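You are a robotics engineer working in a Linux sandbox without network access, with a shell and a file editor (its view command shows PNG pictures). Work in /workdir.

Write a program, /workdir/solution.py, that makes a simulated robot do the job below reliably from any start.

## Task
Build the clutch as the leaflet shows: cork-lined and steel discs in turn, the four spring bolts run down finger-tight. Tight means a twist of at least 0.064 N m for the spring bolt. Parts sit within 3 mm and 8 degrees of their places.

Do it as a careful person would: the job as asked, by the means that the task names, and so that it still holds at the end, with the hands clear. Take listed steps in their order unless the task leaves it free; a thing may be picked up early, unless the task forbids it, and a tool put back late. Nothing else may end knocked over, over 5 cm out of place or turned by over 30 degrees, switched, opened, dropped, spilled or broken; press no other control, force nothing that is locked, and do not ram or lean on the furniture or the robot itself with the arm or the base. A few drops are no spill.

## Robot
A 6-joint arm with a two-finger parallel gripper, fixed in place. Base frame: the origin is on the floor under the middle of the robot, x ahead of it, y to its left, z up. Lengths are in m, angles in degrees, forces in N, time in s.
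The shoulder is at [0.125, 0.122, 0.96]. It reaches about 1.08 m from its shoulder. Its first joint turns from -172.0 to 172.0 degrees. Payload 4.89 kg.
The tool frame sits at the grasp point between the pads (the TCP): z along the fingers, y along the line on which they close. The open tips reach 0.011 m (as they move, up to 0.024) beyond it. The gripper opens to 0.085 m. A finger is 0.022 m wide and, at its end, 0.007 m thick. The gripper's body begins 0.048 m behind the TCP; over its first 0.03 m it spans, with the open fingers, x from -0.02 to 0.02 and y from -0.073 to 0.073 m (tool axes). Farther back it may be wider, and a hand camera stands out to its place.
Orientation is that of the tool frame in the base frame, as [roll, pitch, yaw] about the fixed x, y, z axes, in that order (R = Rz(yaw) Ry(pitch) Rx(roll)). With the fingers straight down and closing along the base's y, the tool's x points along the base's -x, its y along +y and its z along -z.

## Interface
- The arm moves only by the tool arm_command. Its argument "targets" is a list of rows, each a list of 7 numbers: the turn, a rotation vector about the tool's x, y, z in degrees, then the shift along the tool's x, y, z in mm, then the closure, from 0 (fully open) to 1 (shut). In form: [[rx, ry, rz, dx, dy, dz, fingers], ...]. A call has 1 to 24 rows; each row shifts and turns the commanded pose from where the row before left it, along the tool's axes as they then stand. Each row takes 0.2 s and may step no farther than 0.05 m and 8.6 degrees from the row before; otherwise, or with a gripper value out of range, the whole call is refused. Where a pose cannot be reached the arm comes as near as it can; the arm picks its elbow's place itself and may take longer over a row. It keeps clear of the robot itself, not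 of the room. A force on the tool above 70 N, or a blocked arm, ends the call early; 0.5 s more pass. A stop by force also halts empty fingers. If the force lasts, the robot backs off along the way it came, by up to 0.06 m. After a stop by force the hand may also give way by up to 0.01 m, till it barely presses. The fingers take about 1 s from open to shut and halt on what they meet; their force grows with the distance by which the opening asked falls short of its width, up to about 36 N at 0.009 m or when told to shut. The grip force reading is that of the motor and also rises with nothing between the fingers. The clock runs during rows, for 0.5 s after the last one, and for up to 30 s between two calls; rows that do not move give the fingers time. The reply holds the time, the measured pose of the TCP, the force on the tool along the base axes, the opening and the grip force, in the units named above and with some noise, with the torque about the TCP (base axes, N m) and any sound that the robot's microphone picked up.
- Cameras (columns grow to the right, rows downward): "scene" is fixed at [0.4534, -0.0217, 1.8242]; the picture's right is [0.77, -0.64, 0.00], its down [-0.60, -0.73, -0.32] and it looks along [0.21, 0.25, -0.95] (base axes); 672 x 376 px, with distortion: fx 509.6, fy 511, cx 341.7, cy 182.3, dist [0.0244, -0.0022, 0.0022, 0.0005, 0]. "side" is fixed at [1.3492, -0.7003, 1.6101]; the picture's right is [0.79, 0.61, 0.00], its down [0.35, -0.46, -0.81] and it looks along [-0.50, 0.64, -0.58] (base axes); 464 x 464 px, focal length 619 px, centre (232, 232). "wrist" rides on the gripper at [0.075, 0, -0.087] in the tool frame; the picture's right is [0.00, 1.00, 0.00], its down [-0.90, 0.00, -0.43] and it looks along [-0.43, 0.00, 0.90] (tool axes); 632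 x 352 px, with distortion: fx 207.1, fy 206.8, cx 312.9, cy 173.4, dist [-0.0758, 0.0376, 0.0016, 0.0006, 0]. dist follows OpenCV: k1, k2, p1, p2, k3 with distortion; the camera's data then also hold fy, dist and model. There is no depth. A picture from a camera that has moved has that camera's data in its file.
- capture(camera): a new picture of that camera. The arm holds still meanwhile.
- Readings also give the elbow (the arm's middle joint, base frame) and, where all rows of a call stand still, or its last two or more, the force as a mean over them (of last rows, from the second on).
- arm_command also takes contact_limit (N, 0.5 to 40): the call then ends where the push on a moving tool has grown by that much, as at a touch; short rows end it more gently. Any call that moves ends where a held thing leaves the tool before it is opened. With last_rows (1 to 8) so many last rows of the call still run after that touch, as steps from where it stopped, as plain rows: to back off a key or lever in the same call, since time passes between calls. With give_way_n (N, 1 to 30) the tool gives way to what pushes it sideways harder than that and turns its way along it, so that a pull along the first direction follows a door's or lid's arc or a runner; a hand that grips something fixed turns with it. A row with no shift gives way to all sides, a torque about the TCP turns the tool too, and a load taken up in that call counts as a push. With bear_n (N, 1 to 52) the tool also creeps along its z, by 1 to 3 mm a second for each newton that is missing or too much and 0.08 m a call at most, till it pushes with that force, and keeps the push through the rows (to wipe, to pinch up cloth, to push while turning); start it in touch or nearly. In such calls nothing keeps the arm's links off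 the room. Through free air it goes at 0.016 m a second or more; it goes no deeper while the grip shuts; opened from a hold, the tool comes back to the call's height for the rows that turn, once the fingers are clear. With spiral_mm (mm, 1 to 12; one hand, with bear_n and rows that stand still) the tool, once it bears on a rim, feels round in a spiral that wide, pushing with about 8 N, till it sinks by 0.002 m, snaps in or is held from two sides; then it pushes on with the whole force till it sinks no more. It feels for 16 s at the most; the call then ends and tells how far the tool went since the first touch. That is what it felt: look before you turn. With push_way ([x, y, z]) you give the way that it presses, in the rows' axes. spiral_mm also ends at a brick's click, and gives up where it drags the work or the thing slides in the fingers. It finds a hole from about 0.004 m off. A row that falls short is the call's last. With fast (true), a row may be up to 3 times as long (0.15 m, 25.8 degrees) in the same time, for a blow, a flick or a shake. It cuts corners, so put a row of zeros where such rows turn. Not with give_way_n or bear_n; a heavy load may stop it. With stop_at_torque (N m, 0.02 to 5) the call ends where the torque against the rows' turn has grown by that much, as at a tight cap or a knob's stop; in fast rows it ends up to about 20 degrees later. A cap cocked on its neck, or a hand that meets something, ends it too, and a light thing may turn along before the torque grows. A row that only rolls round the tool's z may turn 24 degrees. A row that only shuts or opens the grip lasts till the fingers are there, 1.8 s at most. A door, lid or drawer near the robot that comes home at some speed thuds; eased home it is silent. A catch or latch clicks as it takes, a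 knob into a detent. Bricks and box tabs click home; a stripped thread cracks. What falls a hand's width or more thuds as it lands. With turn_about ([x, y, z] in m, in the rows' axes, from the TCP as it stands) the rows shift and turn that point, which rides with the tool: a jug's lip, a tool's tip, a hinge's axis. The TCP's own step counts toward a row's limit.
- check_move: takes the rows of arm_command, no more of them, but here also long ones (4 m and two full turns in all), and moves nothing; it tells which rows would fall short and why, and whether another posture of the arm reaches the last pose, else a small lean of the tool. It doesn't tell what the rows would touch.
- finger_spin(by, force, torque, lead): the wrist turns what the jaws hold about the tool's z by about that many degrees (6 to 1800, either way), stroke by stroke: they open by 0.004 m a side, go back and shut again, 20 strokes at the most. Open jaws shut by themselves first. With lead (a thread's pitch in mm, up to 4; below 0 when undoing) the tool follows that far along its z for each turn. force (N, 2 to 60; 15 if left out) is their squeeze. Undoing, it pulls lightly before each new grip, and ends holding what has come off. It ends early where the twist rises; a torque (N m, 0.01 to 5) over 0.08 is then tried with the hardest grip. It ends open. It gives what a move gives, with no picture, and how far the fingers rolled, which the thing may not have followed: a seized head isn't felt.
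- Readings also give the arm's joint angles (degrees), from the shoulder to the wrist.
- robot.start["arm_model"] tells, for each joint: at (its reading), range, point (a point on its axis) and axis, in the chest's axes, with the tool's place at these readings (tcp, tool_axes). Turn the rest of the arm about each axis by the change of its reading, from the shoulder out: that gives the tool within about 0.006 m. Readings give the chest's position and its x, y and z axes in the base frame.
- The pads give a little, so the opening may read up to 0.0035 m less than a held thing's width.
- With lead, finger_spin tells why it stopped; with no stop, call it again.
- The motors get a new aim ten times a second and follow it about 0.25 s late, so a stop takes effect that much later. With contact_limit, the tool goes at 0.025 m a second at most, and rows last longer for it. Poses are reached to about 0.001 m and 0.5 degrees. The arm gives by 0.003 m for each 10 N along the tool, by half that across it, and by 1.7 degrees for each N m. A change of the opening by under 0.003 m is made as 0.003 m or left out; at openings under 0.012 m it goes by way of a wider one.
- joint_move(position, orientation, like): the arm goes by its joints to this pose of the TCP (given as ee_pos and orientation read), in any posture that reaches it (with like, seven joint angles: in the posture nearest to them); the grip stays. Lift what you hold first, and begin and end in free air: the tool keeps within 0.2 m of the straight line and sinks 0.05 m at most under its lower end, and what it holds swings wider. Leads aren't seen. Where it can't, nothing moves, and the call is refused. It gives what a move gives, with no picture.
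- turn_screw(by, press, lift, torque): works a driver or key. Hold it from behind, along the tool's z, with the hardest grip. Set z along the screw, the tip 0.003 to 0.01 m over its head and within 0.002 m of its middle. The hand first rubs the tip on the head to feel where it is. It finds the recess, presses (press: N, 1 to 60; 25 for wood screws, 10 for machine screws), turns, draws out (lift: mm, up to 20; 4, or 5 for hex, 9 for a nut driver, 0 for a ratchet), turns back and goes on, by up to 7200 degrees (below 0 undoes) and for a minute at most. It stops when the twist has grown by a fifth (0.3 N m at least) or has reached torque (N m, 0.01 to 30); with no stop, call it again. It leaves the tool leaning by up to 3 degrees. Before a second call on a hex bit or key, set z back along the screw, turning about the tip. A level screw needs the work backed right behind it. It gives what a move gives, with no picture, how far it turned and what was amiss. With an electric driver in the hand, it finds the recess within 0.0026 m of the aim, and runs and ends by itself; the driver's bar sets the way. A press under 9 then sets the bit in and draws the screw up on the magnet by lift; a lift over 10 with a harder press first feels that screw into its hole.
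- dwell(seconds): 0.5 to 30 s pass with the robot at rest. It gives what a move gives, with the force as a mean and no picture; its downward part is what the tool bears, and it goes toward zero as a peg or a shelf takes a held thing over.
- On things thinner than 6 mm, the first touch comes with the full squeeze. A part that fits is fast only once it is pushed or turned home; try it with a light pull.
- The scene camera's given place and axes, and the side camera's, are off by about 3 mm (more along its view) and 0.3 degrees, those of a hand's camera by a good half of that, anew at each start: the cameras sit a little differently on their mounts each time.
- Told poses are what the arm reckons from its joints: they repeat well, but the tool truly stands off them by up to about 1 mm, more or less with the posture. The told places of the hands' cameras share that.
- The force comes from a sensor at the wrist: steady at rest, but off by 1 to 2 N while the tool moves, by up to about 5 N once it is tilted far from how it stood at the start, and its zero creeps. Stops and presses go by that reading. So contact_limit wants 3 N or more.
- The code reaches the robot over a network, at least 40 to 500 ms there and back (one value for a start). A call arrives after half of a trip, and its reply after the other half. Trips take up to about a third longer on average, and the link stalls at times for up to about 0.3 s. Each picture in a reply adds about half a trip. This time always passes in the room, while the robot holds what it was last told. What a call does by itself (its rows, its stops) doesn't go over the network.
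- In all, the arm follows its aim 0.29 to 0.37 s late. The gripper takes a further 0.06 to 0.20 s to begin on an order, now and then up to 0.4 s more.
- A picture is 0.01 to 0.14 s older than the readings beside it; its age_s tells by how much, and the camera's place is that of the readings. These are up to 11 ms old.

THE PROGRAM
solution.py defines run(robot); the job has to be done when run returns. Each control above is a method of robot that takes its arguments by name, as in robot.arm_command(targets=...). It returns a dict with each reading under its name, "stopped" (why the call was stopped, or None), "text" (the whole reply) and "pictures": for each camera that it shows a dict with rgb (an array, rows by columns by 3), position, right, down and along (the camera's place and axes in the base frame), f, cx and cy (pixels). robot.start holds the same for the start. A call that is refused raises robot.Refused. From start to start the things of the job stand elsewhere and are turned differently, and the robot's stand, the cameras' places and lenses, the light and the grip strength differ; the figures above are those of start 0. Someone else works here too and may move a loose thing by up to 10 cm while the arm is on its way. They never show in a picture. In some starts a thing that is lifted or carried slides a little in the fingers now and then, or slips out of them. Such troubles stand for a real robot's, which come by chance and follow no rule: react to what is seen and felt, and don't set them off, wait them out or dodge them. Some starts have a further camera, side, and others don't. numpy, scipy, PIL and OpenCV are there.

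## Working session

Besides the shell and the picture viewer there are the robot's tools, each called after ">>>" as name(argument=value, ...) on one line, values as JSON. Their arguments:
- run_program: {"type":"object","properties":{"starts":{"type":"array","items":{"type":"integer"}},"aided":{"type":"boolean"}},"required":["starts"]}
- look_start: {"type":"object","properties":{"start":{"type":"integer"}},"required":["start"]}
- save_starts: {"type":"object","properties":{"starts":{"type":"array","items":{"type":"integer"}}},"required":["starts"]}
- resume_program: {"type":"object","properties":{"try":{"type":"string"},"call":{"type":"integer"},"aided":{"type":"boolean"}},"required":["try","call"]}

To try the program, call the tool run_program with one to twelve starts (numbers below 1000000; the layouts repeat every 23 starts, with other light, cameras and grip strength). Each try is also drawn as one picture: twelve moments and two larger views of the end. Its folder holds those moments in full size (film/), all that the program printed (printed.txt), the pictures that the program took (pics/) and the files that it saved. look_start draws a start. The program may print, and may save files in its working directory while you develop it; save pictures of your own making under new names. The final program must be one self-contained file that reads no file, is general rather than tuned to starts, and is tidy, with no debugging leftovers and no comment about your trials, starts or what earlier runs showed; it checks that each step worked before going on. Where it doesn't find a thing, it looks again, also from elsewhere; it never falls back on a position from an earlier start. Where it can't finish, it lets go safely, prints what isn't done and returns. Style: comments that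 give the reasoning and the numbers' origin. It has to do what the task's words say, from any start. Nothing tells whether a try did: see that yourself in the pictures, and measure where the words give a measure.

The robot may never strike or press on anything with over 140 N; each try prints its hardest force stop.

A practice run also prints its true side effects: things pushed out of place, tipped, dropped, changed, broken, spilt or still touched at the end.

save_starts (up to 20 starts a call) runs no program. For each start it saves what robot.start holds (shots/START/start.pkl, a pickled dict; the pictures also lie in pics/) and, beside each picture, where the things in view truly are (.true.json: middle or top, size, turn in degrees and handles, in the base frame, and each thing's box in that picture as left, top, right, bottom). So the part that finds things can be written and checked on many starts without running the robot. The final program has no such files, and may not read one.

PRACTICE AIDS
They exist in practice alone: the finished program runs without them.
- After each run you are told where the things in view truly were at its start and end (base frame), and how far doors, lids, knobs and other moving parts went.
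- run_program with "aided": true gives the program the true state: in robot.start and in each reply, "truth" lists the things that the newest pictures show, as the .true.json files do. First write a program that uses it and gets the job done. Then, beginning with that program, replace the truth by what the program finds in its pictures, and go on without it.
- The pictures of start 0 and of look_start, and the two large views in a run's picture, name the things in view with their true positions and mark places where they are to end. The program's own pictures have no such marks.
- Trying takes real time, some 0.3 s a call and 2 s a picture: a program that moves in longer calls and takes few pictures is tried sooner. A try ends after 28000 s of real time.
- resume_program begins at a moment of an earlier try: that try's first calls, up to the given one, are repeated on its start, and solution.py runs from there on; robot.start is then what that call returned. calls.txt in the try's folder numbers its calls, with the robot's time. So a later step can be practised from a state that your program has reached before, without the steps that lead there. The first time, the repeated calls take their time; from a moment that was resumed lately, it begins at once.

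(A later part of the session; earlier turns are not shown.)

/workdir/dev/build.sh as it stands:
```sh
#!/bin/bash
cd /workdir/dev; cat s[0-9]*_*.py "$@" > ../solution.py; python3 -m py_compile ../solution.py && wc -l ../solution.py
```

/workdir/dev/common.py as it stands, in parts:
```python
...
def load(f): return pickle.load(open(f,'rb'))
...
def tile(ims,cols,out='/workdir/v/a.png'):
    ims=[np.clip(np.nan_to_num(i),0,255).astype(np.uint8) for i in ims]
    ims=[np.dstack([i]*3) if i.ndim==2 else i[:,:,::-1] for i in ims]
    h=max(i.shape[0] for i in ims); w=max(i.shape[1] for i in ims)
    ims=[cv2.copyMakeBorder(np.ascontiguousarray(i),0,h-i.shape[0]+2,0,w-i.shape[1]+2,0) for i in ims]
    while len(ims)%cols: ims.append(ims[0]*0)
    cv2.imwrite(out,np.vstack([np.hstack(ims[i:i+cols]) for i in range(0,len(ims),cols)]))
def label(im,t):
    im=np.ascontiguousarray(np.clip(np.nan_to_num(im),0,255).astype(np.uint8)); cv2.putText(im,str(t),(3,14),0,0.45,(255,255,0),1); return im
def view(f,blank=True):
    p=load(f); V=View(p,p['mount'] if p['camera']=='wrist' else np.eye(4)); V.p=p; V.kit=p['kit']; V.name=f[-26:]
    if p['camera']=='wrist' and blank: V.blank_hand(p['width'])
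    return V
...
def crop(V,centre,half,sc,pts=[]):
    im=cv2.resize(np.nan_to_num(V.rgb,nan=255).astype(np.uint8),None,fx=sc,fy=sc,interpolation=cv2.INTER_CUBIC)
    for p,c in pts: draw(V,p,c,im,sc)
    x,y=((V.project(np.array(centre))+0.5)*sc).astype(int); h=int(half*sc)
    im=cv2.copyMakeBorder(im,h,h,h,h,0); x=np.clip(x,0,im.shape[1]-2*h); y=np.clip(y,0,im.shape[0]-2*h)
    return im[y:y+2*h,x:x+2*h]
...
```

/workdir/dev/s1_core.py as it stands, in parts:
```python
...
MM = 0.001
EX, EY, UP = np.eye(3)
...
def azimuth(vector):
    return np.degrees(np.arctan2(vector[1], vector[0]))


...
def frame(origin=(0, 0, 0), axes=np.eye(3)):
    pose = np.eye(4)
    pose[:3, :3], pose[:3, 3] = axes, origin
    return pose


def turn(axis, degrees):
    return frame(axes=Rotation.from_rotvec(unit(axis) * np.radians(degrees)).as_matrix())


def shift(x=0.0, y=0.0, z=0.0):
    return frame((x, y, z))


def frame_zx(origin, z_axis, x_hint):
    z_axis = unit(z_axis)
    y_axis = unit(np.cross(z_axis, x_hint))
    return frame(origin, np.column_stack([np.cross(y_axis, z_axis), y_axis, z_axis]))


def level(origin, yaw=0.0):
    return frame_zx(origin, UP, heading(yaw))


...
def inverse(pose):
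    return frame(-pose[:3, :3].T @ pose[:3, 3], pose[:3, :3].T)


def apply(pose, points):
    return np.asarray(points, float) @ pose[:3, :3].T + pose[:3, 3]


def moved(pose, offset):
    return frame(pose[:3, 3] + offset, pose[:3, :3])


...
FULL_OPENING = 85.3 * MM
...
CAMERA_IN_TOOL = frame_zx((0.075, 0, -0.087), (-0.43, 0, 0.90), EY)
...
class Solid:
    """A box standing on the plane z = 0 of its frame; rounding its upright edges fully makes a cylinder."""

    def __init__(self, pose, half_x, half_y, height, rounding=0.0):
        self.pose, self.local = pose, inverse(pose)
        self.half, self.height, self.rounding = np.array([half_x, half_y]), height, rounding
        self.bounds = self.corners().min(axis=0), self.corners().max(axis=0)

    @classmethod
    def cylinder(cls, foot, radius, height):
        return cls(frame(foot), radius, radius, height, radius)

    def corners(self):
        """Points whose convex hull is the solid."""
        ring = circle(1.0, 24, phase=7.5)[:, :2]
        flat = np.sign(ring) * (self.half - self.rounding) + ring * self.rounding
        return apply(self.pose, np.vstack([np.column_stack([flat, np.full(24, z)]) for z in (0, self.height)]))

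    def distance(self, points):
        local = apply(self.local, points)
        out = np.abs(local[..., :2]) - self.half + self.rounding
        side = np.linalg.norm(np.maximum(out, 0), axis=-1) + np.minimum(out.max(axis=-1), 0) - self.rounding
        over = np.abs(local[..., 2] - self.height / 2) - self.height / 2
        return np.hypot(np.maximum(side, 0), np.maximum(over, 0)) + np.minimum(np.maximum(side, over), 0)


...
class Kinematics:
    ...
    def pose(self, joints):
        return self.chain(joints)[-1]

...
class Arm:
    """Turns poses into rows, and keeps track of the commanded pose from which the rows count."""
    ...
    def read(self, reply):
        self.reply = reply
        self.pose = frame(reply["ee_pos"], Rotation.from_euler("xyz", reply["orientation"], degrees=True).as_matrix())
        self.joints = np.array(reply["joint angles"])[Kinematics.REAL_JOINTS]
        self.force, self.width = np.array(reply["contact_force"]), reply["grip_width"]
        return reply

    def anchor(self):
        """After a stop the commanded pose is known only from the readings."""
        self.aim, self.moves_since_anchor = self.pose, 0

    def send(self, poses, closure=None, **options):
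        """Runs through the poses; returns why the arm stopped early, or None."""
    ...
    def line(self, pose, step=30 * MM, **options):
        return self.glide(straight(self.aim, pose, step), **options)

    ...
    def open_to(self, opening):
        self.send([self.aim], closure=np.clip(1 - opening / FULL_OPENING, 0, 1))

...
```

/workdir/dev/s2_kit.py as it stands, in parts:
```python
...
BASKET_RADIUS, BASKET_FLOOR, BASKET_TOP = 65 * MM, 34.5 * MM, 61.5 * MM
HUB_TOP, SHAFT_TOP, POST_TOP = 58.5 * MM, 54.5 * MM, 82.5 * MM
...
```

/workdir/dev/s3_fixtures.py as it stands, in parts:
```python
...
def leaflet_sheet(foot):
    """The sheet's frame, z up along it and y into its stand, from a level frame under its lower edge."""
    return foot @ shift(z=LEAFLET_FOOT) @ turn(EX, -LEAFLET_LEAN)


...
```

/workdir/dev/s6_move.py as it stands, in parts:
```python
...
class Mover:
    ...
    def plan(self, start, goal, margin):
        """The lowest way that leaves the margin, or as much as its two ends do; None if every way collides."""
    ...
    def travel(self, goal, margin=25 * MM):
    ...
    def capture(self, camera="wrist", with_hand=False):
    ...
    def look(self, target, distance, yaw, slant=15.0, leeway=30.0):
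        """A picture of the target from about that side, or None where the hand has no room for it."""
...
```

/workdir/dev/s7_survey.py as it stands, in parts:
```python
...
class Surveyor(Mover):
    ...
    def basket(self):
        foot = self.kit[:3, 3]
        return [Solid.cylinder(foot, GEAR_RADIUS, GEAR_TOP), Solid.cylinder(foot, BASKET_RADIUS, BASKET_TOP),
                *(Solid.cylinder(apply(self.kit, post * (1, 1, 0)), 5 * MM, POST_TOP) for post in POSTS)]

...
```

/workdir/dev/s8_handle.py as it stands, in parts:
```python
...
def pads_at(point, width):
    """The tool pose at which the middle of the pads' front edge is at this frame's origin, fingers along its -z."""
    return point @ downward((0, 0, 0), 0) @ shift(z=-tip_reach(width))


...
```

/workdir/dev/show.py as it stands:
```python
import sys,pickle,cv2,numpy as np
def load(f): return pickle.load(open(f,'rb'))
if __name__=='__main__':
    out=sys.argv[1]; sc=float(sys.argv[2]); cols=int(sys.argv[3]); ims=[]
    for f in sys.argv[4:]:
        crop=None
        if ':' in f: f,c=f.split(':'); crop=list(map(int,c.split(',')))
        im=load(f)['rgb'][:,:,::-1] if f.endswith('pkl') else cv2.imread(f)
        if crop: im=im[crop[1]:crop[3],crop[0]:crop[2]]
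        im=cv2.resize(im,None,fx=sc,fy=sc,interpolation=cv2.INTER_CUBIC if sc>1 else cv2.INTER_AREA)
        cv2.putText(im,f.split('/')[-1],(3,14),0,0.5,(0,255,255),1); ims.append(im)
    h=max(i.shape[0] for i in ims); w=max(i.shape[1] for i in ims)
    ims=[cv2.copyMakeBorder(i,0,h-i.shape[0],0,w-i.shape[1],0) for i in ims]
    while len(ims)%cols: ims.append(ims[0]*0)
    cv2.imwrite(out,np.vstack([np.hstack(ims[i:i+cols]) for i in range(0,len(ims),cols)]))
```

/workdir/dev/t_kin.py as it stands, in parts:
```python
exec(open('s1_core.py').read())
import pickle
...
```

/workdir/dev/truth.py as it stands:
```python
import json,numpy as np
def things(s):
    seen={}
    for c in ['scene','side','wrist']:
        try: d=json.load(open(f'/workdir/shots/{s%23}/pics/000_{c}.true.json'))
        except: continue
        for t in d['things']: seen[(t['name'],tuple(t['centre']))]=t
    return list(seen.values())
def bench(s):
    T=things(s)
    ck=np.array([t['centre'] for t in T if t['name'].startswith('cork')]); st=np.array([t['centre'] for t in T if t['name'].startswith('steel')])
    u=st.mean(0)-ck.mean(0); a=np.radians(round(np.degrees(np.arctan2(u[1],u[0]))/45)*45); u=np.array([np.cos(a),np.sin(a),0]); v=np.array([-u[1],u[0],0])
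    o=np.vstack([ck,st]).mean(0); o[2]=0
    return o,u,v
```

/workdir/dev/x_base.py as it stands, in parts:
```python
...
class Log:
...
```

>>> run_program(starts=[0,14], aided=true)

```text
start 0: the program ran to its end; ended at 104 s after 55 calls; force stops 0; side effects: none; picture: runs/015_start0/film.png
truly, at the start (base frame, m): cork-lined disc middle [0.392, 0.463, 0.819], turned 45.0 degrees; steel disc middle [0.499, 0.357, 0.818], turned 135.0 degrees; cork-lined disc middle [0.414, 0.442, 0.819], turned 45.0 degrees; steel disc middle [0.52, 0.336, 0.818], turned 135.0 degrees; cork-lined disc middle [0.435, 0.421, 0.819], turned 45.0 degrees; steel disc middle [0.541, 0.315, 0.818], turned 135.0 degrees; cork-lined disc middle [0.456, 0.4, 0.819], turned 45.0 degrees; steel disc middle [0.562, 0.294, 0.818], turned -45.0 degrees; cork-lined disc middle [0.477, 0.378, 0.819], turned 45.0 degrees; push piece middle [0.927, -0.165, 0.765], turned 24.0 degrees; release bearing middle [0.869, -0.216, 0.754], turned 91.0 degrees; pressure plate middle [0.851, 0.079, 0.76], turned -44.0 degrees; clutch spring middle [0.921, 0.137, 0.763], turned 102.0 degrees; clutch spring middle [0.887, -0.118, 0.763], turned -145.0 degrees; clutch spring middle [0.518, 0.161, 0.763], turned 2.0 degrees; clutch spring middle [0.983, -0.128, 0.763], turned -7.0 degrees
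truly, at the end (base frame, m): cork-lined disc middle [0.392, 0.463, 0.819], turned 45.0 degrees; steel disc middle [0.499, 0.357, 0.818], turned 135.0 degrees; cork-lined disc middle [0.414, 0.442, 0.819], turned 45.0 degrees; steel disc middle [0.52, 0.336, 0.818], turned 135.0 degrees; cork-lined disc middle [0.435, 0.421, 0.819], turned 45.0 degrees; steel disc middle [0.541, 0.315, 0.818], turned 135.0 degrees; cork-lined disc middle [0.456, 0.4, 0.819], turned 45.0 degrees; steel disc middle [0.562, 0.294, 0.818], turned -45.0 degrees; cork-lined disc middle [0.477, 0.378, 0.819], turned 45.0 degrees; push piece middle [0.927, -0.165, 0.765], turned 24.0 degrees; release bearing middle [0.869, -0.216, 0.754], turned 91.0 degrees; pressure plate middle [0.851, 0.079, 0.76], turned -44.0 degrees; clutch spring middle [0.921, 0.137, 0.763], turned 102.0 degrees; clutch spring middle [0.887, -0.118, 0.763], turned -145.0 degrees; clutch spring middle [0.518, 0.161, 0.763], turned 2.0 degrees; clutch spring middle [0.983, -0.128, 0.763], turned -7.0 degrees
END GiveUp('no grasp')

start 14: the program ran to its end; ended at 99 s after 56 calls; force stops 0; side effects: none; picture: runs/015_start14/film.png
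truly, at the start (base frame, m): cork-lined disc middle [0.357, 0.499, 0.819], turned 45.0 degrees; steel disc middle [0.463, 0.392, 0.818], turned 135.0 degrees; cork-lined disc middle [0.378, 0.477, 0.819], turned 45.0 degrees; steel disc middle [0.484, 0.371, 0.818], turned 135.0 degrees; cork-lined disc middle [0.4, 0.456, 0.819], turned 45.0 degrees; steel disc middle [0.506, 0.35, 0.818], turned 135.0 degrees; cork-lined disc middle [0.421, 0.435, 0.819], turned 45.0 degrees; steel disc middle [0.527, 0.329, 0.818], turned -45.0 degrees; cork-lined disc middle [0.442, 0.414, 0.819], turned 45.0 degrees; push piece middle [0.751, 0.257, 0.765], turned 136.0 degrees; release bearing middle [0.769, 0.126, 0.754], turned 25.0 degrees; pressure plate middle [0.972, 0.143, 0.76], turned 153.0 degrees; clutch spring middle [0.951, -0.024, 0.763], turned -103.0 degrees; clutch spring middle [0.487, 0.198, 0.763], turned 102.0 degrees; clutch spring middle [0.929, -0.065, 0.763], turned -128.0 degrees; clutch spring middle [0.576, 0.109, 0.763], turned -131.0 degrees
truly, at the end (base frame, m): cork-lined disc middle [0.357, 0.499, 0.819], turned 45.0 degrees; steel disc middle [0.463, 0.392, 0.818], turned 135.0 degrees; cork-lined disc middle [0.378, 0.477, 0.819], turned 45.0 degrees; steel disc middle [0.484, 0.371, 0.818], turned 135.0 degrees; cork-lined disc middle [0.4, 0.456, 0.819], turned 45.0 degrees; steel disc middle [0.506, 0.35, 0.818], turned 135.0 degrees; cork-lined disc middle [0.421, 0.435, 0.819], turned 45.0 degrees; steel disc middle [0.527, 0.329, 0.818], turned -45.0 degrees; cork-lined disc middle [0.442, 0.414, 0.819], turned 45.0 degrees; push piece middle [0.751, 0.257, 0.765], turned 136.0 degrees; release bearing middle [0.769, 0.126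, 0.754], turned 25.0 degrees; pressure plate middle [0.972, 0.143, 0.76], turned 153.0 degrees; clutch spring middle [0.951, -0.024, 0.763], turned -103.0 degrees; clutch spring middle [0.487, 0.198, 0.763], turned 102.0 degrees; clutch spring middle [0.929, -0.065, 0.763], turned -128.0 degrees; clutch spring middle [0.576, 0.109, 0.763], turned -131.0 degrees
END GiveUp('no grasp')
```

```bash
cd /workdir/dev; python3 - <<'E'
s=open('s1_core.py').read()
s=s.replace('''    """A box standing on the plane z = 0 of its frame; rounding its upright edges fully makes a cylinder."""

    def __init__(self, pose, half_x, half_y, height, rounding=0.0):
        self.pose, self.local = pose, inverse(pose)
''','''    """A box standing on the plane z = 0 of its frame; rounding its upright edges fully makes a cylinder or tube."""

    def __init__(self, pose, half_x, half_y, height, rounding=0.0, bore=-1.0):
        self.pose, self.local, self.bore = pose, inverse(pose), bore
''')
s=s.replace('''    def cylinder(cls, foot, radius, height):
        return cls(frame(foot), radius, radius, height, radius)''','''    def cylinder(cls, foot, radius, height, bore=-1.0):
        return cls(frame(foot), radius, radius, height, radius, bore)''')
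s=s.replace('''        over = np.abs(local''','''        side = np.maximum(side, self.bore - np.linalg.norm(local[..., :2], axis=-1))
        over = np.abs(local''')
open('s1_core.py','w').write(s)
s=open('s7_survey.py').read()
s=s.replace("Solid.cylinder(foot, BASKET_RADIUS, BASKET_TOP),\n","Solid.cylinder(foot, BASKET_RADIUS, SHAFT_TOP),\n                Solid.cylinder(foot, BASKET_RADIUS, BASKET_TOP, 36.5 * MM),\n")
open('s7_survey.py','w').write(s)
E
./build.sh x_base.py x_small.py; cat ../runs/015_start0/out.txt | cut -c1-200
```

```text
1467 ../solution.py
pressure plate [(0.62, 205, 33, 10, 0), (0.06, 175, -244, 10, 0), (0.06, 1, -249, 10, 0), (0.06, -95, -206, 14, 161), (0.05, 186, -235, 10, 0)]
release bearing [(0.51, 427, -163, 4, 0)]
spring [(0.58, 445, -20, 13, 0), (0.55, 214, 123, 13, 0), (0.55, 215, 123, 13, 0), (0.54, -89, -144, 13, 0), (0.39, 370, -81, 13, 0), (0.27, 370, -81, 13, 0)]
spring bolt [(0.46, 192, -79, 10, 108), (0.45, 307, 146, 10, 108), (0.45, 308, 146, 10, 108), (0.44, 76, -150, 10, 108), (0.38, 277, 223, 7, 68), (0.36, 273, 214, 10, 108), (0.3, 273, 215, 10, 108)]
push piece [(0.6, 431, -86, 15, 0), (0.16, 88, 6, 9, 67), (0.15, 89, 67, 9, 67), (0.14, -33, 77, 20, 115), (0.13, -76, 78, 12, 115)]
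== piece0 24
inspect push piece [0.62 0.58 0.5 ] [431.9 -86.3  15.5] 1.0
```

>>> run_program(starts=[0,14], aided=true)

```text
start 0: the program ran to its end; ended at 271 s after 159 calls; force stops 0; side effects: none; picture: runs/016_start0/film.png
truly, at the start (base frame, m): cork-lined disc middle [0.392, 0.463, 0.819], turned 45.0 degrees; steel disc middle [0.499, 0.357, 0.818], turned 135.0 degrees; cork-lined disc middle [0.414, 0.442, 0.819], turned 45.0 degrees; steel disc middle [0.52, 0.336, 0.818], turned 135.0 degrees; cork-lined disc middle [0.435, 0.421, 0.819], turned 45.0 degrees; steel disc middle [0.541, 0.315, 0.818], turned 135.0 degrees; cork-lined disc middle [0.456, 0.4, 0.819], turned 45.0 degrees; steel disc middle [0.562, 0.294, 0.818], turned -45.0 degrees; cork-lined disc middle [0.477, 0.378, 0.819], turned 45.0 degrees; push piece middle [0.927, -0.165, 0.765], turned 24.0 degrees; release bearing middle [0.869, -0.216, 0.754], turned 91.0 degrees; pressure plate middle [0.851, 0.079, 0.76], turned -44.0 degrees; clutch spring middle [0.921, 0.137, 0.763], turned 102.0 degrees; clutch spring middle [0.887, -0.118, 0.763], turned -145.0 degrees; clutch spring middle [0.518, 0.161, 0.763], turned 2.0 degrees; clutch spring middle [0.983, -0.128, 0.763], turned -7.0 degrees
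truly, at the end (base frame, m): cork-lined disc middle [0.392, 0.463, 0.819], turned 45.0 degrees; steel disc middle [0.499, 0.357, 0.818], turned 135.0 degrees; cork-lined disc middle [0.414, 0.442, 0.819], turned 45.0 degrees; steel disc middle [0.52, 0.336, 0.818], turned 135.0 degrees; cork-lined disc middle [0.435, 0.421, 0.819], turned 45.0 degrees; steel disc middle [0.541, 0.315, 0.818], turned 135.0 degrees; cork-lined disc middle [0.456, 0.4, 0.819], turned 45.0 degrees; steel disc middle [0.562, 0.294, 0.818], turned -45.0 degrees; cork-lined disc middle [0.477, 0.378, 0.819], turned 45.0 degrees; push piece middle [0.682, 0.201, 0.805], turned 55.0 degrees; release bearing middle [0.682, 0.201, 0.82], turned 106.0 degrees; pressure plate middle [0.851, 0.078, 0.76], turned -44.0 degrees; clutch spring middle [0.921, 0.137, 0.763], turned 102.0 degrees; clutch spring middle [0.887, -0.118, 0.763], turned -145.0 degrees; clutch spring middle [0.518, 0.161, 0.763], turned 2.0 degrees; clutch spring middle [0.983, -0.128, 0.763], turned -7.0 degrees
END GiveUp('attempts')

start 14: the program ran to its end; ended at 288 s after 168 calls; force stops 0; side effects: none; picture: runs/016_start14/film.png
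truly, at the start (base frame, m): cork-lined disc middle [0.357, 0.499, 0.819], turned 45.0 degrees; steel disc middle [0.463, 0.392, 0.818], turned 135.0 degrees; cork-lined disc middle [0.378, 0.477, 0.819], turned 45.0 degrees; steel disc middle [0.484, 0.371, 0.818], turned 135.0 degrees; cork-lined disc middle [0.4, 0.456, 0.819], turned 45.0 degrees; steel disc middle [0.506, 0.35, 0.818], turned 135.0 degrees; cork-lined disc middle [0.421, 0.435, 0.819], turned 45.0 degrees; steel disc middle [0.527, 0.329, 0.818], turned -45.0 degrees; cork-lined disc middle [0.442, 0.414, 0.819], turned 45.0 degrees; push piece middle [0.751, 0.257, 0.765], turned 136.0 degrees; release bearing middle [0.769, 0.126, 0.754], turned 25.0 degrees; pressure plate middle [0.972, 0.143, 0.76], turned 153.0 degrees; clutch spring middle [0.951, -0.024, 0.763], turned -103.0 degrees; clutch spring middle [0.487, 0.198, 0.763], turned 102.0 degrees; clutch spring middle [0.929, -0.065, 0.763], turned -128.0 degrees; clutch spring middle [0.576, 0.109, 0.763], turned -131.0 degrees
truly, at the end (base frame, m): cork-lined disc middle [0.357, 0.499, 0.819], turned 45.0 degrees; steel disc middle [0.463, 0.392, 0.818], turned 135.0 degrees; cork-lined disc middle [0.378, 0.477, 0.819], turned 45.0 degrees; steel disc middle [0.484, 0.371, 0.818], turned 135.0 degrees; cork-lined disc middle [0.4, 0.456, 0.819], turned 45.0 degrees; steel disc middle [0.506, 0.35, 0.818], turned 135.0 degrees; cork-lined disc middle [0.421, 0.435, 0.819], turned 45.0 degrees; steel disc middle [0.527, 0.329, 0.818], turned -45.0 degrees; cork-lined disc middle [0.442, 0.414, 0.819], turned 45.0 degrees; push piece middle [0.647, 0.237, 0.805], turned 139.0 degrees; release bearing middle [0.647, 0.237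, 0.82], turned 9.0 degrees; pressure plate middle [0.974, 0.142, 0.76], turned 152.0 degrees; clutch spring middle [0.951, -0.024, 0.763], turned -103.0 degrees; clutch spring middle [0.487, 0.198, 0.763], turned 102.0 degrees; clutch spring middle [0.929, -0.065, 0.763], turned -128.0 degrees; clutch spring middle [0.576, 0.109, 0.763], turned -131.0 degrees
END GiveUp('attempts')
```

```bash
cd /workdir/runs; for d in 016_*; do echo $d; tail -n +6 $d/out.txt | cut -c1-260; done
```

```text
016_start0
== piece0 24
inspect push piece [0.59 0.56 0.52] [431.7 -86.1  15.5] 1.0
take push piece there 0.49 None width 11.6 0.012 err [-0.4  0.1 -0.1  1.7 -1.7  3.5]
insert push piece stopped in row 10: the force on the tool changed by as much as was asked; the commanded pose now lies on the row's line, as far along as the tool got [-0.1 -0.1  1.8] [0.  0.2 0. ]
  truth push piece [-0.   0.2 55. ] 0 99
== bearing1 31
inspect release bearing [0.73 0.52 0.55] [ 426.9 -163.5    4.5] 1.0
take release bearing there 0.57 None width 24.0 0.0239 err [-0.  -0.1 -0.7  3.5  1.7 -1.7]
insert release bearing stopped in row 4: the force on the tool changed by as much as was asked; the commanded pose now lies on the row's line, as far along as the tool got [ 0.4  0.  11.4] [-0.1 -0.2  0.6]
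 spiral stopped in row 2: it sank and bears again, or is held from two sides; the commanded pose is now the measured one [-0.4 -1.2  9. ] [-0.2  0.1  0.1] time: 165.4
  truth release bearing [-0.   0.2 70. ] 1 151
== plate2 39
inspect pressure plate [0.7  0.68 0.58] [206.1  32.   10. ] 1.0
take pressure plate there 0.59 None width 29.6 0.0321 err [ 0.3 -0.1  0.1 -1.7 -0.   2.7]
inspect pressure plate [0.72 0.67 0.58] [206.1  31.8  10. ] 1.0
take pressure plate there 0.59 None width 29.6 0.0321 err [ 0.3 -0.3 -0.5 -0.   0.  -0.8]
inspect pressure plate [0.71 0.66 0.59] [206.8  31.9  10. ] 1.0
take pressure plate there 0.59 None width 29.6 0.0321 err [-0.4 -0.1 -0.7 -1.7  0.  -0. ]
inspect pressure plate [0.71 0.68 0.62] [207.   31.9  10. ] 1.0
take pressure plate there 0.6 None width 29.6 0.0321 err [-0.1 -0.1 -0.7 -0.   1.7  0.6]
inspect pressure plate [0.71 0.67 0.61] [207.2  31.9  10. ] 1.0
take pressure plate there 0.59 None width 29.6 0.0321 err [-0.4  0.1 -1.2 -3.5 -1.8  3.9]
016_start14
== piece0 25
inspect push piece [0.52 0.6  0.41] [59.8 88.2 15.5] 1.0
take push piece there 0.42 None width 11.6 0.012 err [ 0.  -0.3 -0.4  1.7 -3.5 -1.7]
insert push piece stopped in row 10: the force on the tool changed by as much as was asked; the commanded pose now lies on the row's line, as far along as the tool got [ 0.3 -0.3  2.4] [-0.2  0.3  0.3]
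  truth push piece [-0.3  0.1 54.3] 0 181
== bearing1 32
inspect release bearing [0.7  0.52 0.51] [165.5   7.9   4.5] 1.0
take release bearing there 0.54 None width 24.0 0.024 err [ 0.2 -0.2  0.2 -0.  -1.7 -0. ]
insert release bearing stopped in row 5: the force on the tool changed by as much as was asked; the commanded pose now lies on the row's line, as far along as the tool got [ 0.5  0.3 11.7] [ 0.1  0.3 -0.2]
 spiral stopped in row 2: it sank and bears again, or is held from two sides; the commanded pose is now the measured one [-0.7  0.7  8.3] [ 0.  -0.5  0.3] time: 162.5
  truth release bearing [-0.3  0.1 69.3] 1 54
== plate2 40
inspect pressure plate [0.64 0.58 0.57] [296.2 164.   10. ] 1.0
take pressure plate there 0.54 None width 29.6 0.032 err [ 0.3 -0.2 -0.2 -1.3 -0.   2.3]
inspect pressure plate [0.65 0.57 0.57] [296.8 164.   10. ] 1.0
take pressure plate there 0.54 None width 29.6 0.032 err [ 0.5  0.2 -0.1 -1.7 -0.   0.4]
inspect pressure plate [0.64 0.57 0.57] [296.8 164.2  10. ] 1.0
take pressure plate there 0.56 None width 29.6 0.032 err [-0.1 -0.3  0.3  2.3 -1.7  3.2]
inspect pressure plate [0.64 0.59 0.56] [297.4 164.1  10. ] 1.0
take pressure plate there 0.51 None width 29.6 0.032 err [ 0.2  0.  -0.4  3.8  0.   2. ]
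inspect pressure plate [0.64 0.59 0.56] [297.7 164.3  10. ] 1.0
take pressure plate there 0.51 None width 29.6 0.032 err [ 0.1 -0.1  0.2  3.5  1.7 -0.2]
```

```bash
cd /workdir; ls runs/016_start0/ | grep -E "piece0|bearing1" | tr '\n' ' '; grep -E "bearing1" runs/016_start0/calls.log | tail -6 | cut -c1-700; cat > dev/t_a.py <<'E'
from common import *
ims=[]
for n in [25,26,27,29,30,36,37,38]:
    f=glob.glob(f'/workdir/runs/016_start0/c{n:03d}_*')[0]; V=view(f,False)
    c=apply(V.kit,(.4317,-.086,.016)) if n<28 else apply(V.told@inverse(CAMERA_IN_TOOL),(0,0,.025))
    ims.append(label(crop(V,c,34,4.4),n))
L=load('/workdir/runs/004_start0/leaf.pkl')['rgb']
tile(ims,4)
E
cd dev; python3 t_a.py
```

```text
c025_piece0.pkl c026_piece0.pkl c027_piece0.pkl c028_piece0.pkl c029_piece0.pkl c030_piece0.pkl c031_piece0.pkl c032_bearing1.pkl c033_bearing1.pkl c034_bearing1.pkl c035_bearing1.pkl c036_bearing1.pkl c037_bearing1.pkl c038_bearing1.pkl c039_bearing1.pkl 153.1 bearing1 arm_command {} rows 19 | time: 153.1; ee_pos: [0.6821, 0.2012, 0.8505]; orientation: [179.8, 0.0, -134.9]; contact_force: [-0.3, 0.3, 0.4]; wrist_torque: [-0.03, -0.04, 0.01]; grip_width: 0.0239; grip_force: 35.8; joint angles: [6.0, 31.6, 0.0, 94.2, 125.7, 89.8, -39.0]; elbow: [0.2809, 0.03, 1.3221]; joints allow a turn about the tool's z of: [210.0, -130.0]; chest position: [-0.0001, -0.0001, 0.96]; chest axes: [[1.0, 0.0, 0.0], [0.0, 1.0, 0.0], [0.0, 0.0, 1.0]]
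154.2 bearing1 arm_command {} rows 2 | time: 154.2; ee_pos: [0.6819, 0.2011, 0.8505]; orientation: [-179.9, 0.0, -135.0]; contact_force: [-0.2, 0.0, -0.1]; wrist_torque: [-0.01, -0.01, 0.02]; grip_width: 0.0239; grip_force: 35.5; joint angles: [6.1, 31.5, 0.0, 94.4, 126.0, 90.1, -38.9]; elbow: [0.28, 0.0311, 1.3221]; joints allow a turn about the tool's z of: [210.0, -130.0]; chest position: [-0.0001, -0.0001, 0.96]; chest axes: [[1.0, 0.0, 0.0], [0.0, 1.0, 0.0], [0.0, 0.0, 1.0]]
155.9 bearing1 arm_command {'contact_limit': 4} rows 8 | time: 155.9; ee_pos: [0.6823, 0.2009, 0.8449]; orientation: [-179.9, 0.0, -135.0]; contact_force: [-0.1, -0.2, 0.6]; wrist_torque: [0.04, -0.04, 0.0]; grip_width: 0.0239; grip_force: 36.0; joint angles: [6.1, 32.0, 0.0, 94.7, 126.7, 90.1, -38.9]; elbow: [0.283, 0.0311, 1.3209]; joints allow a turn about the tool's z of: [210.0, -130.0]; chest position: [-0.0001, -0.0001, 0.96]; chest axes: [[1.0, 0.0, 0.0], [0.0, 1.0, 0.0], [0.0, 0.0, 1.0]]; stopped in row 4: the force on the tool changed by as much as was asked; the commanded pose now lies on the row's line, as far along as the tool got
165.4 bearing1 arm_command {'bear_n': 10, 'push_way': [-0.0, 0.0017453283658983227, 0.9999984769132877], 'spiral_mm': 3} rows 2 | time: 165.4; ee_pos: [0.6812, 0.1994, 0.8425]; orientation: [-179.8, 0.8, -134.9]; contact_force: [-0.2, 0.1, 0.1]; mean force: [-0.1, -0.18, 7.87]; wrist_torque: [0.02, -0.11, 0.0]; grip_width: 0.0239; grip_force: 35.9; joint angles: [5.8, 31.8, 0.0, 95.7, 128.2, 89.7, -39.3]; elbow: [0.2821, 0.03, 1.321]; joints allow a turn about the tool's z of: [210.0, -130.0]; the tool went since the first touch: [-0.0011, -0.0016, -0.0024]; chest position: [-0.0001, -0.0001, 0.96]; chest axes: [[1.0, 0.0, 0.0], [0.0, 1.0, 0.0], [0.0, 0.0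, 1.0]]; stopped in row 2: it sank an
166.9 bearing1 arm_command {} rows 1 | time: 166.9; ee_pos: [0.6812, 0.1995, 0.8425]; orientation: [-179.8, 0.8, -134.9]; contact_force: [-0.3, -0.1, -0.3]; mean force: [-0.23, 0.0, -0.31]; wrist_torque: [0.04, -0.03, 0.0]; grip_width: 0.0328; grip_force: 0.1; joint angles: [5.8, 31.8, 0.0, 95.7, 128.2, 89.7, -39.3]; elbow: [0.2821, 0.03, 1.321]; joints allow a turn about the tool's z of: [210.0, -130.0]; chest position: [-0.0001, -0.0001, 0.96]; chest axes: [[1.0, 0.0, 0.0], [0.0, 1.0, 0.0], [0.0, 0.0, 1.0]]
168.6 bearing1 arm_command {} rows 5 | time: 168.6; ee_pos: [0.6801, 0.1988, 0.8779]; orientation: [-179.8, 0.8, -134.9]; contact_force: [-0.1, 0.0, -0.8]; wrist_torque: [0.02, 0.01, -0.01]; grip_width: 0.0328; grip_force: 0.1; joint angles: [5.8, 28.9, 0.0, 94.2, 123.9, 89.7, -39.4]; elbow: [0.263, 0.0281, 1.332]; joints allow a turn about the tool's z of: [210.0, -130.0]; chest position: [-0.0001, -0.0001, 0.96]; chest axes: [[1.0, 0.0, 0.0], [0.0, 1.0, 0.0], [0.0, 0.0, 1.0]]
```

View /workdir/v/a.png

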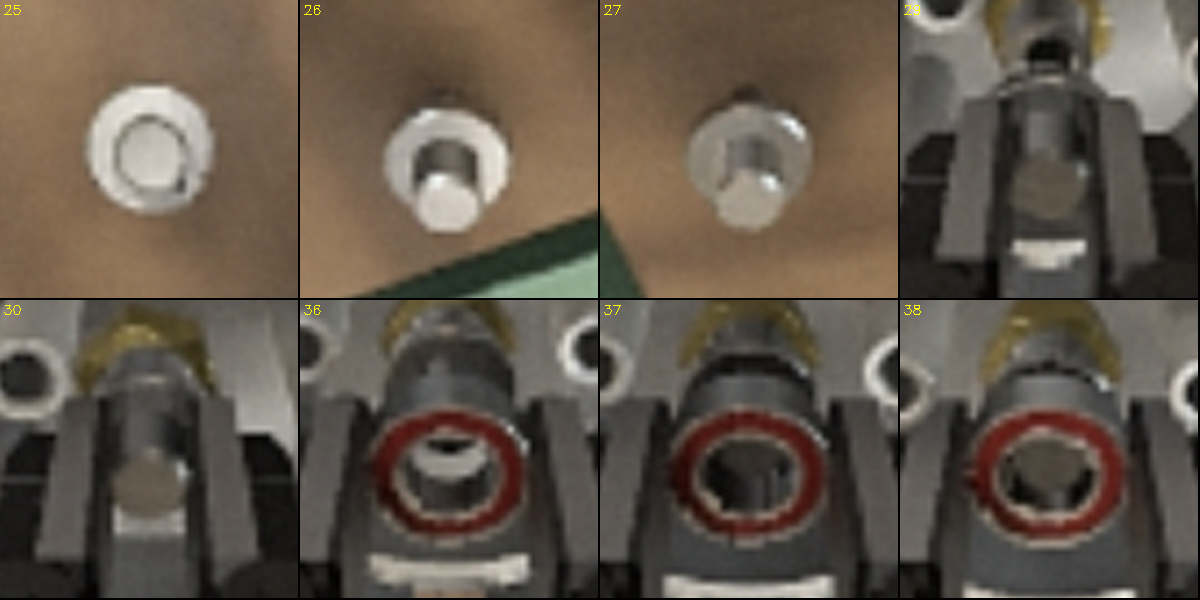

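```bash
cd /workdir/dev; grep -n "spiral" ../runs/016_start0/calls.txt | cut -c1-200; head -3 ../runs/016_start0/calls.txt | cut -c1-200; cat > x_r1.py <<'E'

def run(robot):
    import os
    print(os.getcwd(), os.path.exists('/workdir/runs/016_start0/out.txt'))
    a=Arm(robot)
    for f in (10,20,30,45):
        st=a.send([a.aim]*8,bear_n=f); a.anchor(); print(f,st,a.pose[:3,3],a.force,a.reply.get('mean force'),a.width)
        T=robot.capture(camera='wrist').get('truth',[]); print([(t['name'],t['centre']) for t in T if t['name'][:3] in('pus','rel')])
    a.open_to(.035); a.line(moved(a.aim,.04*UP))
E
./build.sh x_r1.py
```

```text
1 0.9 s arm_command
2 2.2 s arm_command
3 2.3 s capture
1400 ../solution.py
```

```bash
cd /workdir/runs; grep -n " 165.4 s" 016_start0/calls.txt
```

```text
90:90 165.4 s arm_command
```

>>> resume_program(try="016_start0", call=90, aided=true)

```text
start 0: the program ran to its end; ended at 179 s after 10 calls; force stops 0; side effects: none; picture: runs/017_start0/film.png
truly, at the start (base frame, m): cork-lined disc middle [0.392, 0.463, 0.819], turned 45.0 degrees; steel disc middle [0.499, 0.357, 0.818], turned 135.0 degrees; cork-lined disc middle [0.414, 0.442, 0.819], turned 45.0 degrees; steel disc middle [0.52, 0.336, 0.818], turned 135.0 degrees; cork-lined disc middle [0.435, 0.421, 0.819], turned 45.0 degrees; steel disc middle [0.541, 0.315, 0.818], turned 135.0 degrees; cork-lined disc middle [0.456, 0.4, 0.819], turned 45.0 degrees; steel disc middle [0.562, 0.294, 0.818], turned -45.0 degrees; cork-lined disc middle [0.477, 0.378, 0.819], turned 45.0 degrees; push piece middle [0.927, -0.165, 0.765], turned 24.0 degrees; release bearing middle [0.869, -0.216, 0.754], turned 91.0 degrees; pressure plate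 middle [0.851, 0.079, 0.76], turned -44.0 degrees; clutch spring middle [0.921, 0.137, 0.763], turned 102.0 degrees; clutch spring middle [0.887, -0.118, 0.763], turned -145.0 degrees; clutch spring middle [0.518, 0.161, 0.763], turned 2.0 degrees; clutch spring middle [0.983, -0.128, 0.763], turned -7.0 degrees
truly, at the end (base frame, m): cork-lined disc middle [0.392, 0.463, 0.819], turned 45.0 degrees; steel disc middle [0.499, 0.357, 0.818], turned 135.0 degrees; cork-lined disc middle [0.414, 0.442, 0.819], turned 45.0 degrees; steel disc middle [0.52, 0.336, 0.818], turned 135.0 degrees; cork-lined disc middle [0.435, 0.421, 0.819], turned 45.0 degrees; steel disc middle [0.541, 0.315, 0.818], turned 135.0 degrees; cork-lined disc middle [0.456, 0.4, 0.819], turned 45.0 degrees; steel disc middle [0.562, 0.294, 0.818], turned -45.0 degrees; cork-lined disc middle [0.477, 0.378, 0.819], turned 45.0 degrees; push piece middle [0.683, 0.201, 0.805], turned 54.0 degrees; release bearing middle [0.683, 0.201, 0.82], turned 107.0 degrees; pressure plate middle [0.851, 0.079, 0.76], turned -44.0 degrees; clutch spring middle [0.921, 0.137, 0.763], turned 102.0 degrees; clutch spring middle [0.887, -0.118, 0.763], turned -145.0 degrees; clutch spring middle [0.518, 0.161, 0.763], turned 2.0 degrees; clutch spring middle [0.983, -0.128, 0.763], turned -7.0 degrees
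/workdir/runs/017_start0 True
10 None [0.6817 0.1999 0.8128] [1.7 1.6 1.6] [0.44, 0.35, 0.87] 0.0237
[('push piece', [0.682, 0.201, 0.805]), ('release bearing', [0.682, 0.201, 0.82])]
20 None [0.6819 0.2    0.8083] [-4.4 -0.1 20.3] [-2.76, 0.2, 15.91] 0.0239
[('push piece', [0.682, 0.201, 0.805]), ('release bearing', [0.682, 0.201, 0.82])]
30 None [0.6821 0.1999 0.8082] [-6.7 -0.9 29.1] [-6.17, -0.53, 28.75] 0.0248
[('push piece', [0.682, 0.201, 0.805]), ('release bearing', [0.682, 0.201, 0.82])]
45 None [0.6824 0.1997 0.8083] [-9.8 -1.  44.8] [-9.65, -0.94, 43.23] 0.0232
[('push piece', [0.683, 0.201, 0.805]), ('release bearing', [0.683, 0.201, 0.821])]
```

```bash
cd /workdir/dev; sed -i 's/    a=Arm(robot)/    a=Arm(robot); a.closure=1.0/; /getcwd/d' x_r1.py; ./build.sh x_r1.py
```

```text
1399 ../solution.py
```

>>> resume_program(try="016_start0", call=90, aided=true)

```text
start 0: the program ran to its end; ended at 179 s after 10 calls; force stops 0; side effects: none; picture: runs/018_start0/film.png
truly, at the start (base frame, m): cork-lined disc middle [0.392, 0.463, 0.819], turned 45.0 degrees; steel disc middle [0.499, 0.357, 0.818], turned 135.0 degrees; cork-lined disc middle [0.414, 0.442, 0.819], turned 45.0 degrees; steel disc middle [0.52, 0.336, 0.818], turned 135.0 degrees; cork-lined disc middle [0.435, 0.421, 0.819], turned 45.0 degrees; steel disc middle [0.541, 0.315, 0.818], turned 135.0 degrees; cork-lined disc middle [0.456, 0.4, 0.819], turned 45.0 degrees; steel disc middle [0.562, 0.294, 0.818], turned -45.0 degrees; cork-lined disc middle [0.477, 0.378, 0.819], turned 45.0 degrees; push piece middle [0.927, -0.165, 0.765], turned 24.0 degrees; release bearing middle [0.869, -0.216, 0.754], turned 91.0 degrees; pressure plate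 middle [0.851, 0.079, 0.76], turned -44.0 degrees; clutch spring middle [0.921, 0.137, 0.763], turned 102.0 degrees; clutch spring middle [0.887, -0.118, 0.763], turned -145.0 degrees; clutch spring middle [0.518, 0.161, 0.763], turned 2.0 degrees; clutch spring middle [0.983, -0.128, 0.763], turned -7.0 degrees
truly, at the end (base frame, m): cork-lined disc middle [0.392, 0.463, 0.819], turned 45.0 degrees; steel disc middle [0.499, 0.357, 0.818], turned 135.0 degrees; cork-lined disc middle [0.414, 0.442, 0.819], turned 45.0 degrees; steel disc middle [0.52, 0.336, 0.818], turned 135.0 degrees; cork-lined disc middle [0.435, 0.421, 0.819], turned 45.0 degrees; steel disc middle [0.541, 0.315, 0.818], turned 135.0 degrees; cork-lined disc middle [0.456, 0.4, 0.819], turned 45.0 degrees; steel disc middle [0.562, 0.294, 0.818], turned -45.0 degrees; cork-lined disc middle [0.477, 0.378, 0.819], turned 45.0 degrees; push piece middle [0.683, 0.201, 0.805], turned 56.0 degrees; release bearing middle [0.683, 0.201, 0.819], turned 107.0 degrees; pressure plate middle [0.851, 0.079, 0.76], turned -44.0 degrees; clutch spring middle [0.921, 0.137, 0.763], turned 102.0 degrees; clutch spring middle [0.887, -0.118, 0.763], turned -145.0 degrees; clutch spring middle [0.518, 0.161, 0.763], turned 2.0 degrees; clutch spring middle [0.983, -0.128, 0.763], turned -7.0 degrees
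10 None [0.6817 0.1999 0.8417] [-1.3  1.5 10.1] [-1.23, 1.42, 9.12] 0.0239
[('push piece', [0.682, 0.201, 0.805]), ('release bearing', [0.682, 0.201, 0.82])]
20 None [0.6817 0.2    0.8384] [-2.4  2.  17.3] [-2.74, 1.54, 17.0] 0.0239
[('push piece', [0.682, 0.201, 0.805]), ('release bearing', [0.682, 0.201, 0.818])]
30 None [0.6821 0.2003 0.8188] [-1.8  1.9 17.7] [-2.29, 1.87, 18.11] 0.0237
[('push piece', [0.682, 0.201, 0.805]), ('release bearing', [0.682, 0.201, 0.818])]
45 None [0.6825 0.2005 0.8081] [-7.8  1.8 45.5] [-6.12, 1.23, 35.67] 0.0244
[('push piece', [0.683, 0.201, 0.805]), ('release bearing', [0.683, 0.201, 0.818])]
```

View /workdir/runs/018_start0/film.png

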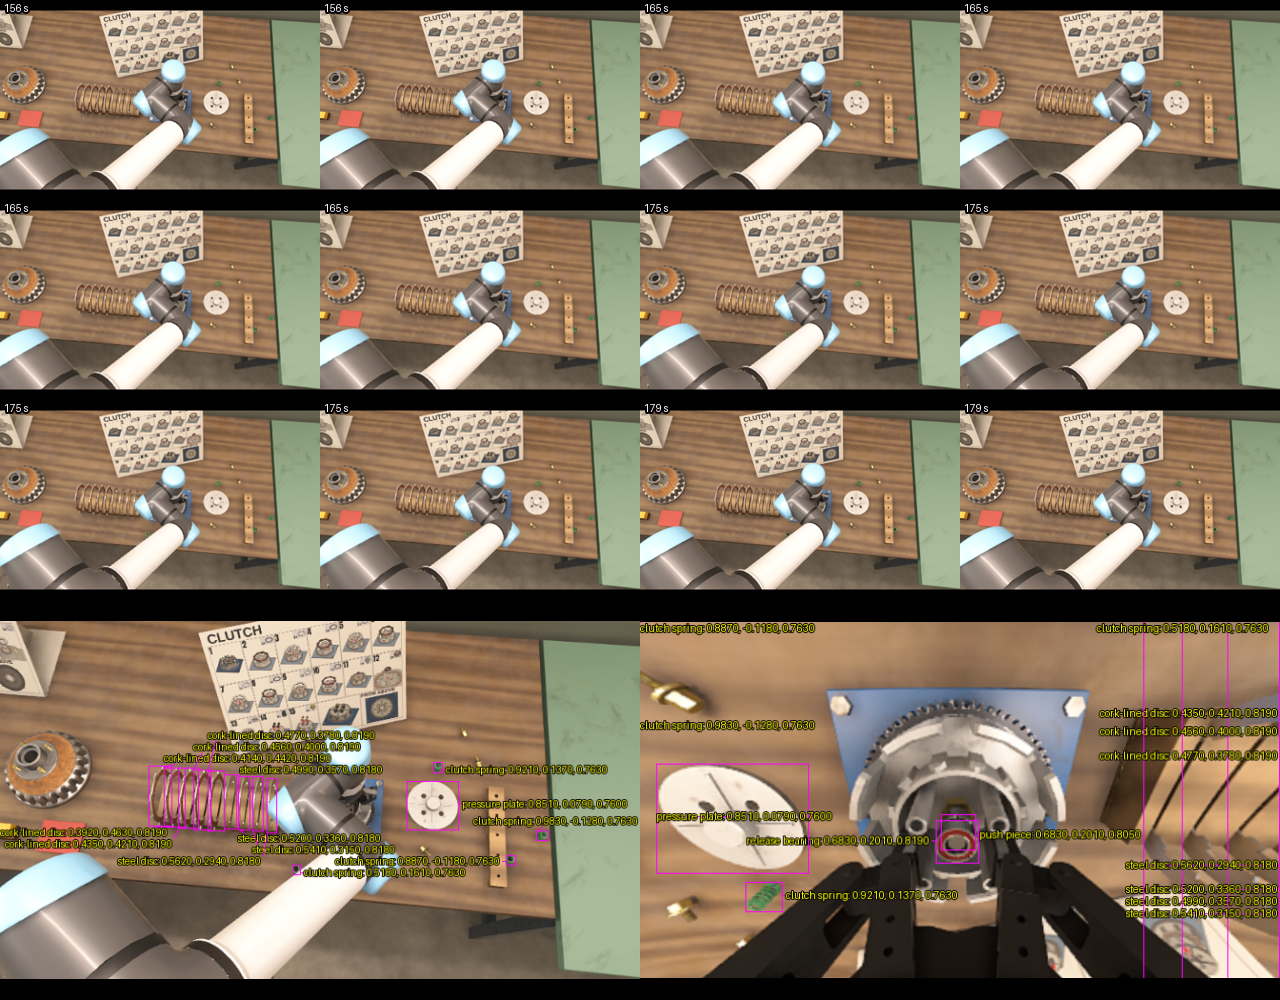

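```bash
cd /workdir; python3 dev/show.py v/a.png 0.6 3 runs/003_start0/pics/0{02,05,08,13,17}_wrist.png runs/003_start0/pics/009_side.png; ls v pics | head -40
```

```text
pics:

v:
a.png
b.png
c.png
fits_bearing.pkl
fits_bolt.pkl
fits_piece.pkl
fits_plate.pkl
fits_spring.pkl
scenes0.png
scenes1.png
```

View /workdir/v/a.png

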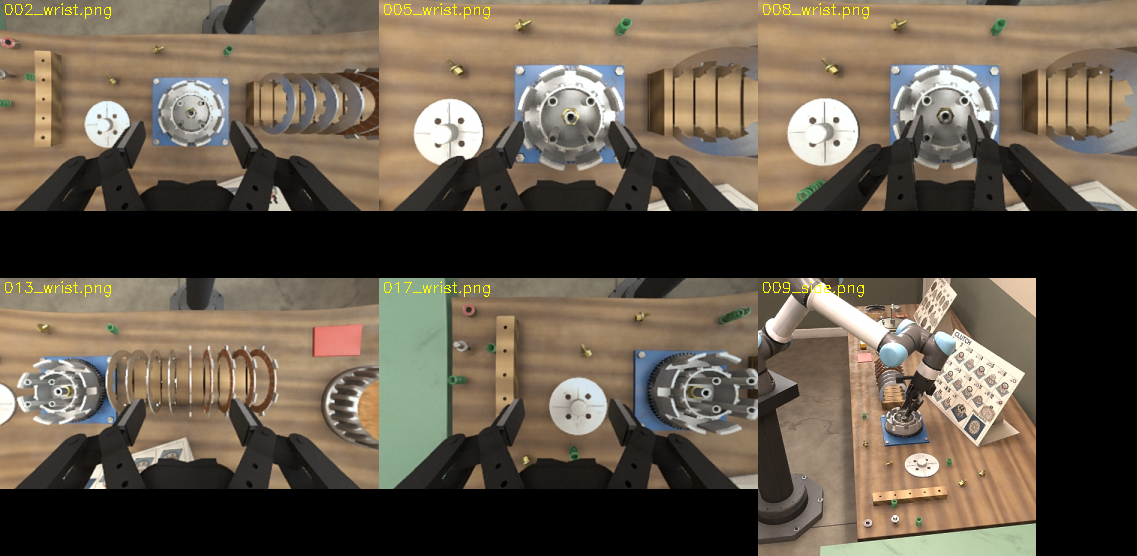

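```bash
cd /workdir/dev; cat >> x_base.py <<'E'
def restore(robot, d, cls):
    import glob
    L=Log(robot); m=L.job=cls(L); p=pickle.load(open(sorted(glob.glob(f'/workdir/runs/{d}/c*.pkl'))[-1],'rb'))
    m.kit=p['kit']; m.mount=p['mount']; m.bench=m.kit[2,3]; m.__dict__.update(p['fix'])
    m.top=Solid(m.kit@shift(-.116,.15,-1),.584,.345,2)
    if robot.start['grip_force']>20: m.arm.closure=1.0
    np.set_printoptions(suppress=True,precision=2)
    return L,m,m.arm
def truths(L,m,*names):
    return [(t['name'][:5],(apply(inverse(m.kit),t['centre'])*1000).round(1).tolist(),t['tilt'],round(t['yaw']-azimuth(m.kit[:3,0]))) for t in L.truth if any(n in t['name'] for n in names)]
E
cat > x_r1.py <<'E'

def run(robot):
    L,m,a=restore(robot,'016_start0',Handler); kit=m.kit; front=azimuth(-kit[:3,1])
    a.open_to(.04); a.line(moved(a.aim,.05*UP)); a.open_to(FULL_OPENING)
    L.tag='side'; m.look(apply(kit,(0,0,.066)),.14,front,62); print(truths(L,m,'push','bear'))
    L.tag='leaf'; S=leaflet_sheet(m.leaflet)
    for x,z in [(.1,.11),(.17,.11),(-.15,.05)]:
        m.look(apply(S,(x,0,z)),.15,azimuth(-m.leaflet[:3,1])+0,55,leeway=10)
        P=frame_zx(apply(S,(x,-.135,z)),S[:3,1],S[:3,0])@turn(EX,12)@inverse(CAMERA_IN_TOOL)
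        if m.plan(a.aim,P,.01) is not None: m.travel(P,.01); m.capture()
    a.open_to(.013); L.tag='press'
    G=pads_at(kit@level((0,0,.075),-90),.013); m.travel(moved(G,.02*UP)); a.line(G,step=4*MM,contact_limit=4)
    for f in (10,20,30,45):
        st=a.send([a.aim]*6,bear_n=f); a.anchor(); m.capture(); print(f,st,((a.pose[2,3]-G[2,3])*1000+75).round(1),a.force,truths(L,m,'push','bear'),'click' in a.reply['text'])
    a.line(moved(a.aim,.04*UP)); a.open_to(FULL_OPENING)
    L.tag='side'; m.look(apply(kit,(0,0,.066)),.14,front,62); print(truths(L,m,'push','bear'))
E
./build.sh x_base.py x_r1.py
```

```text
1438 ../solution.py
```

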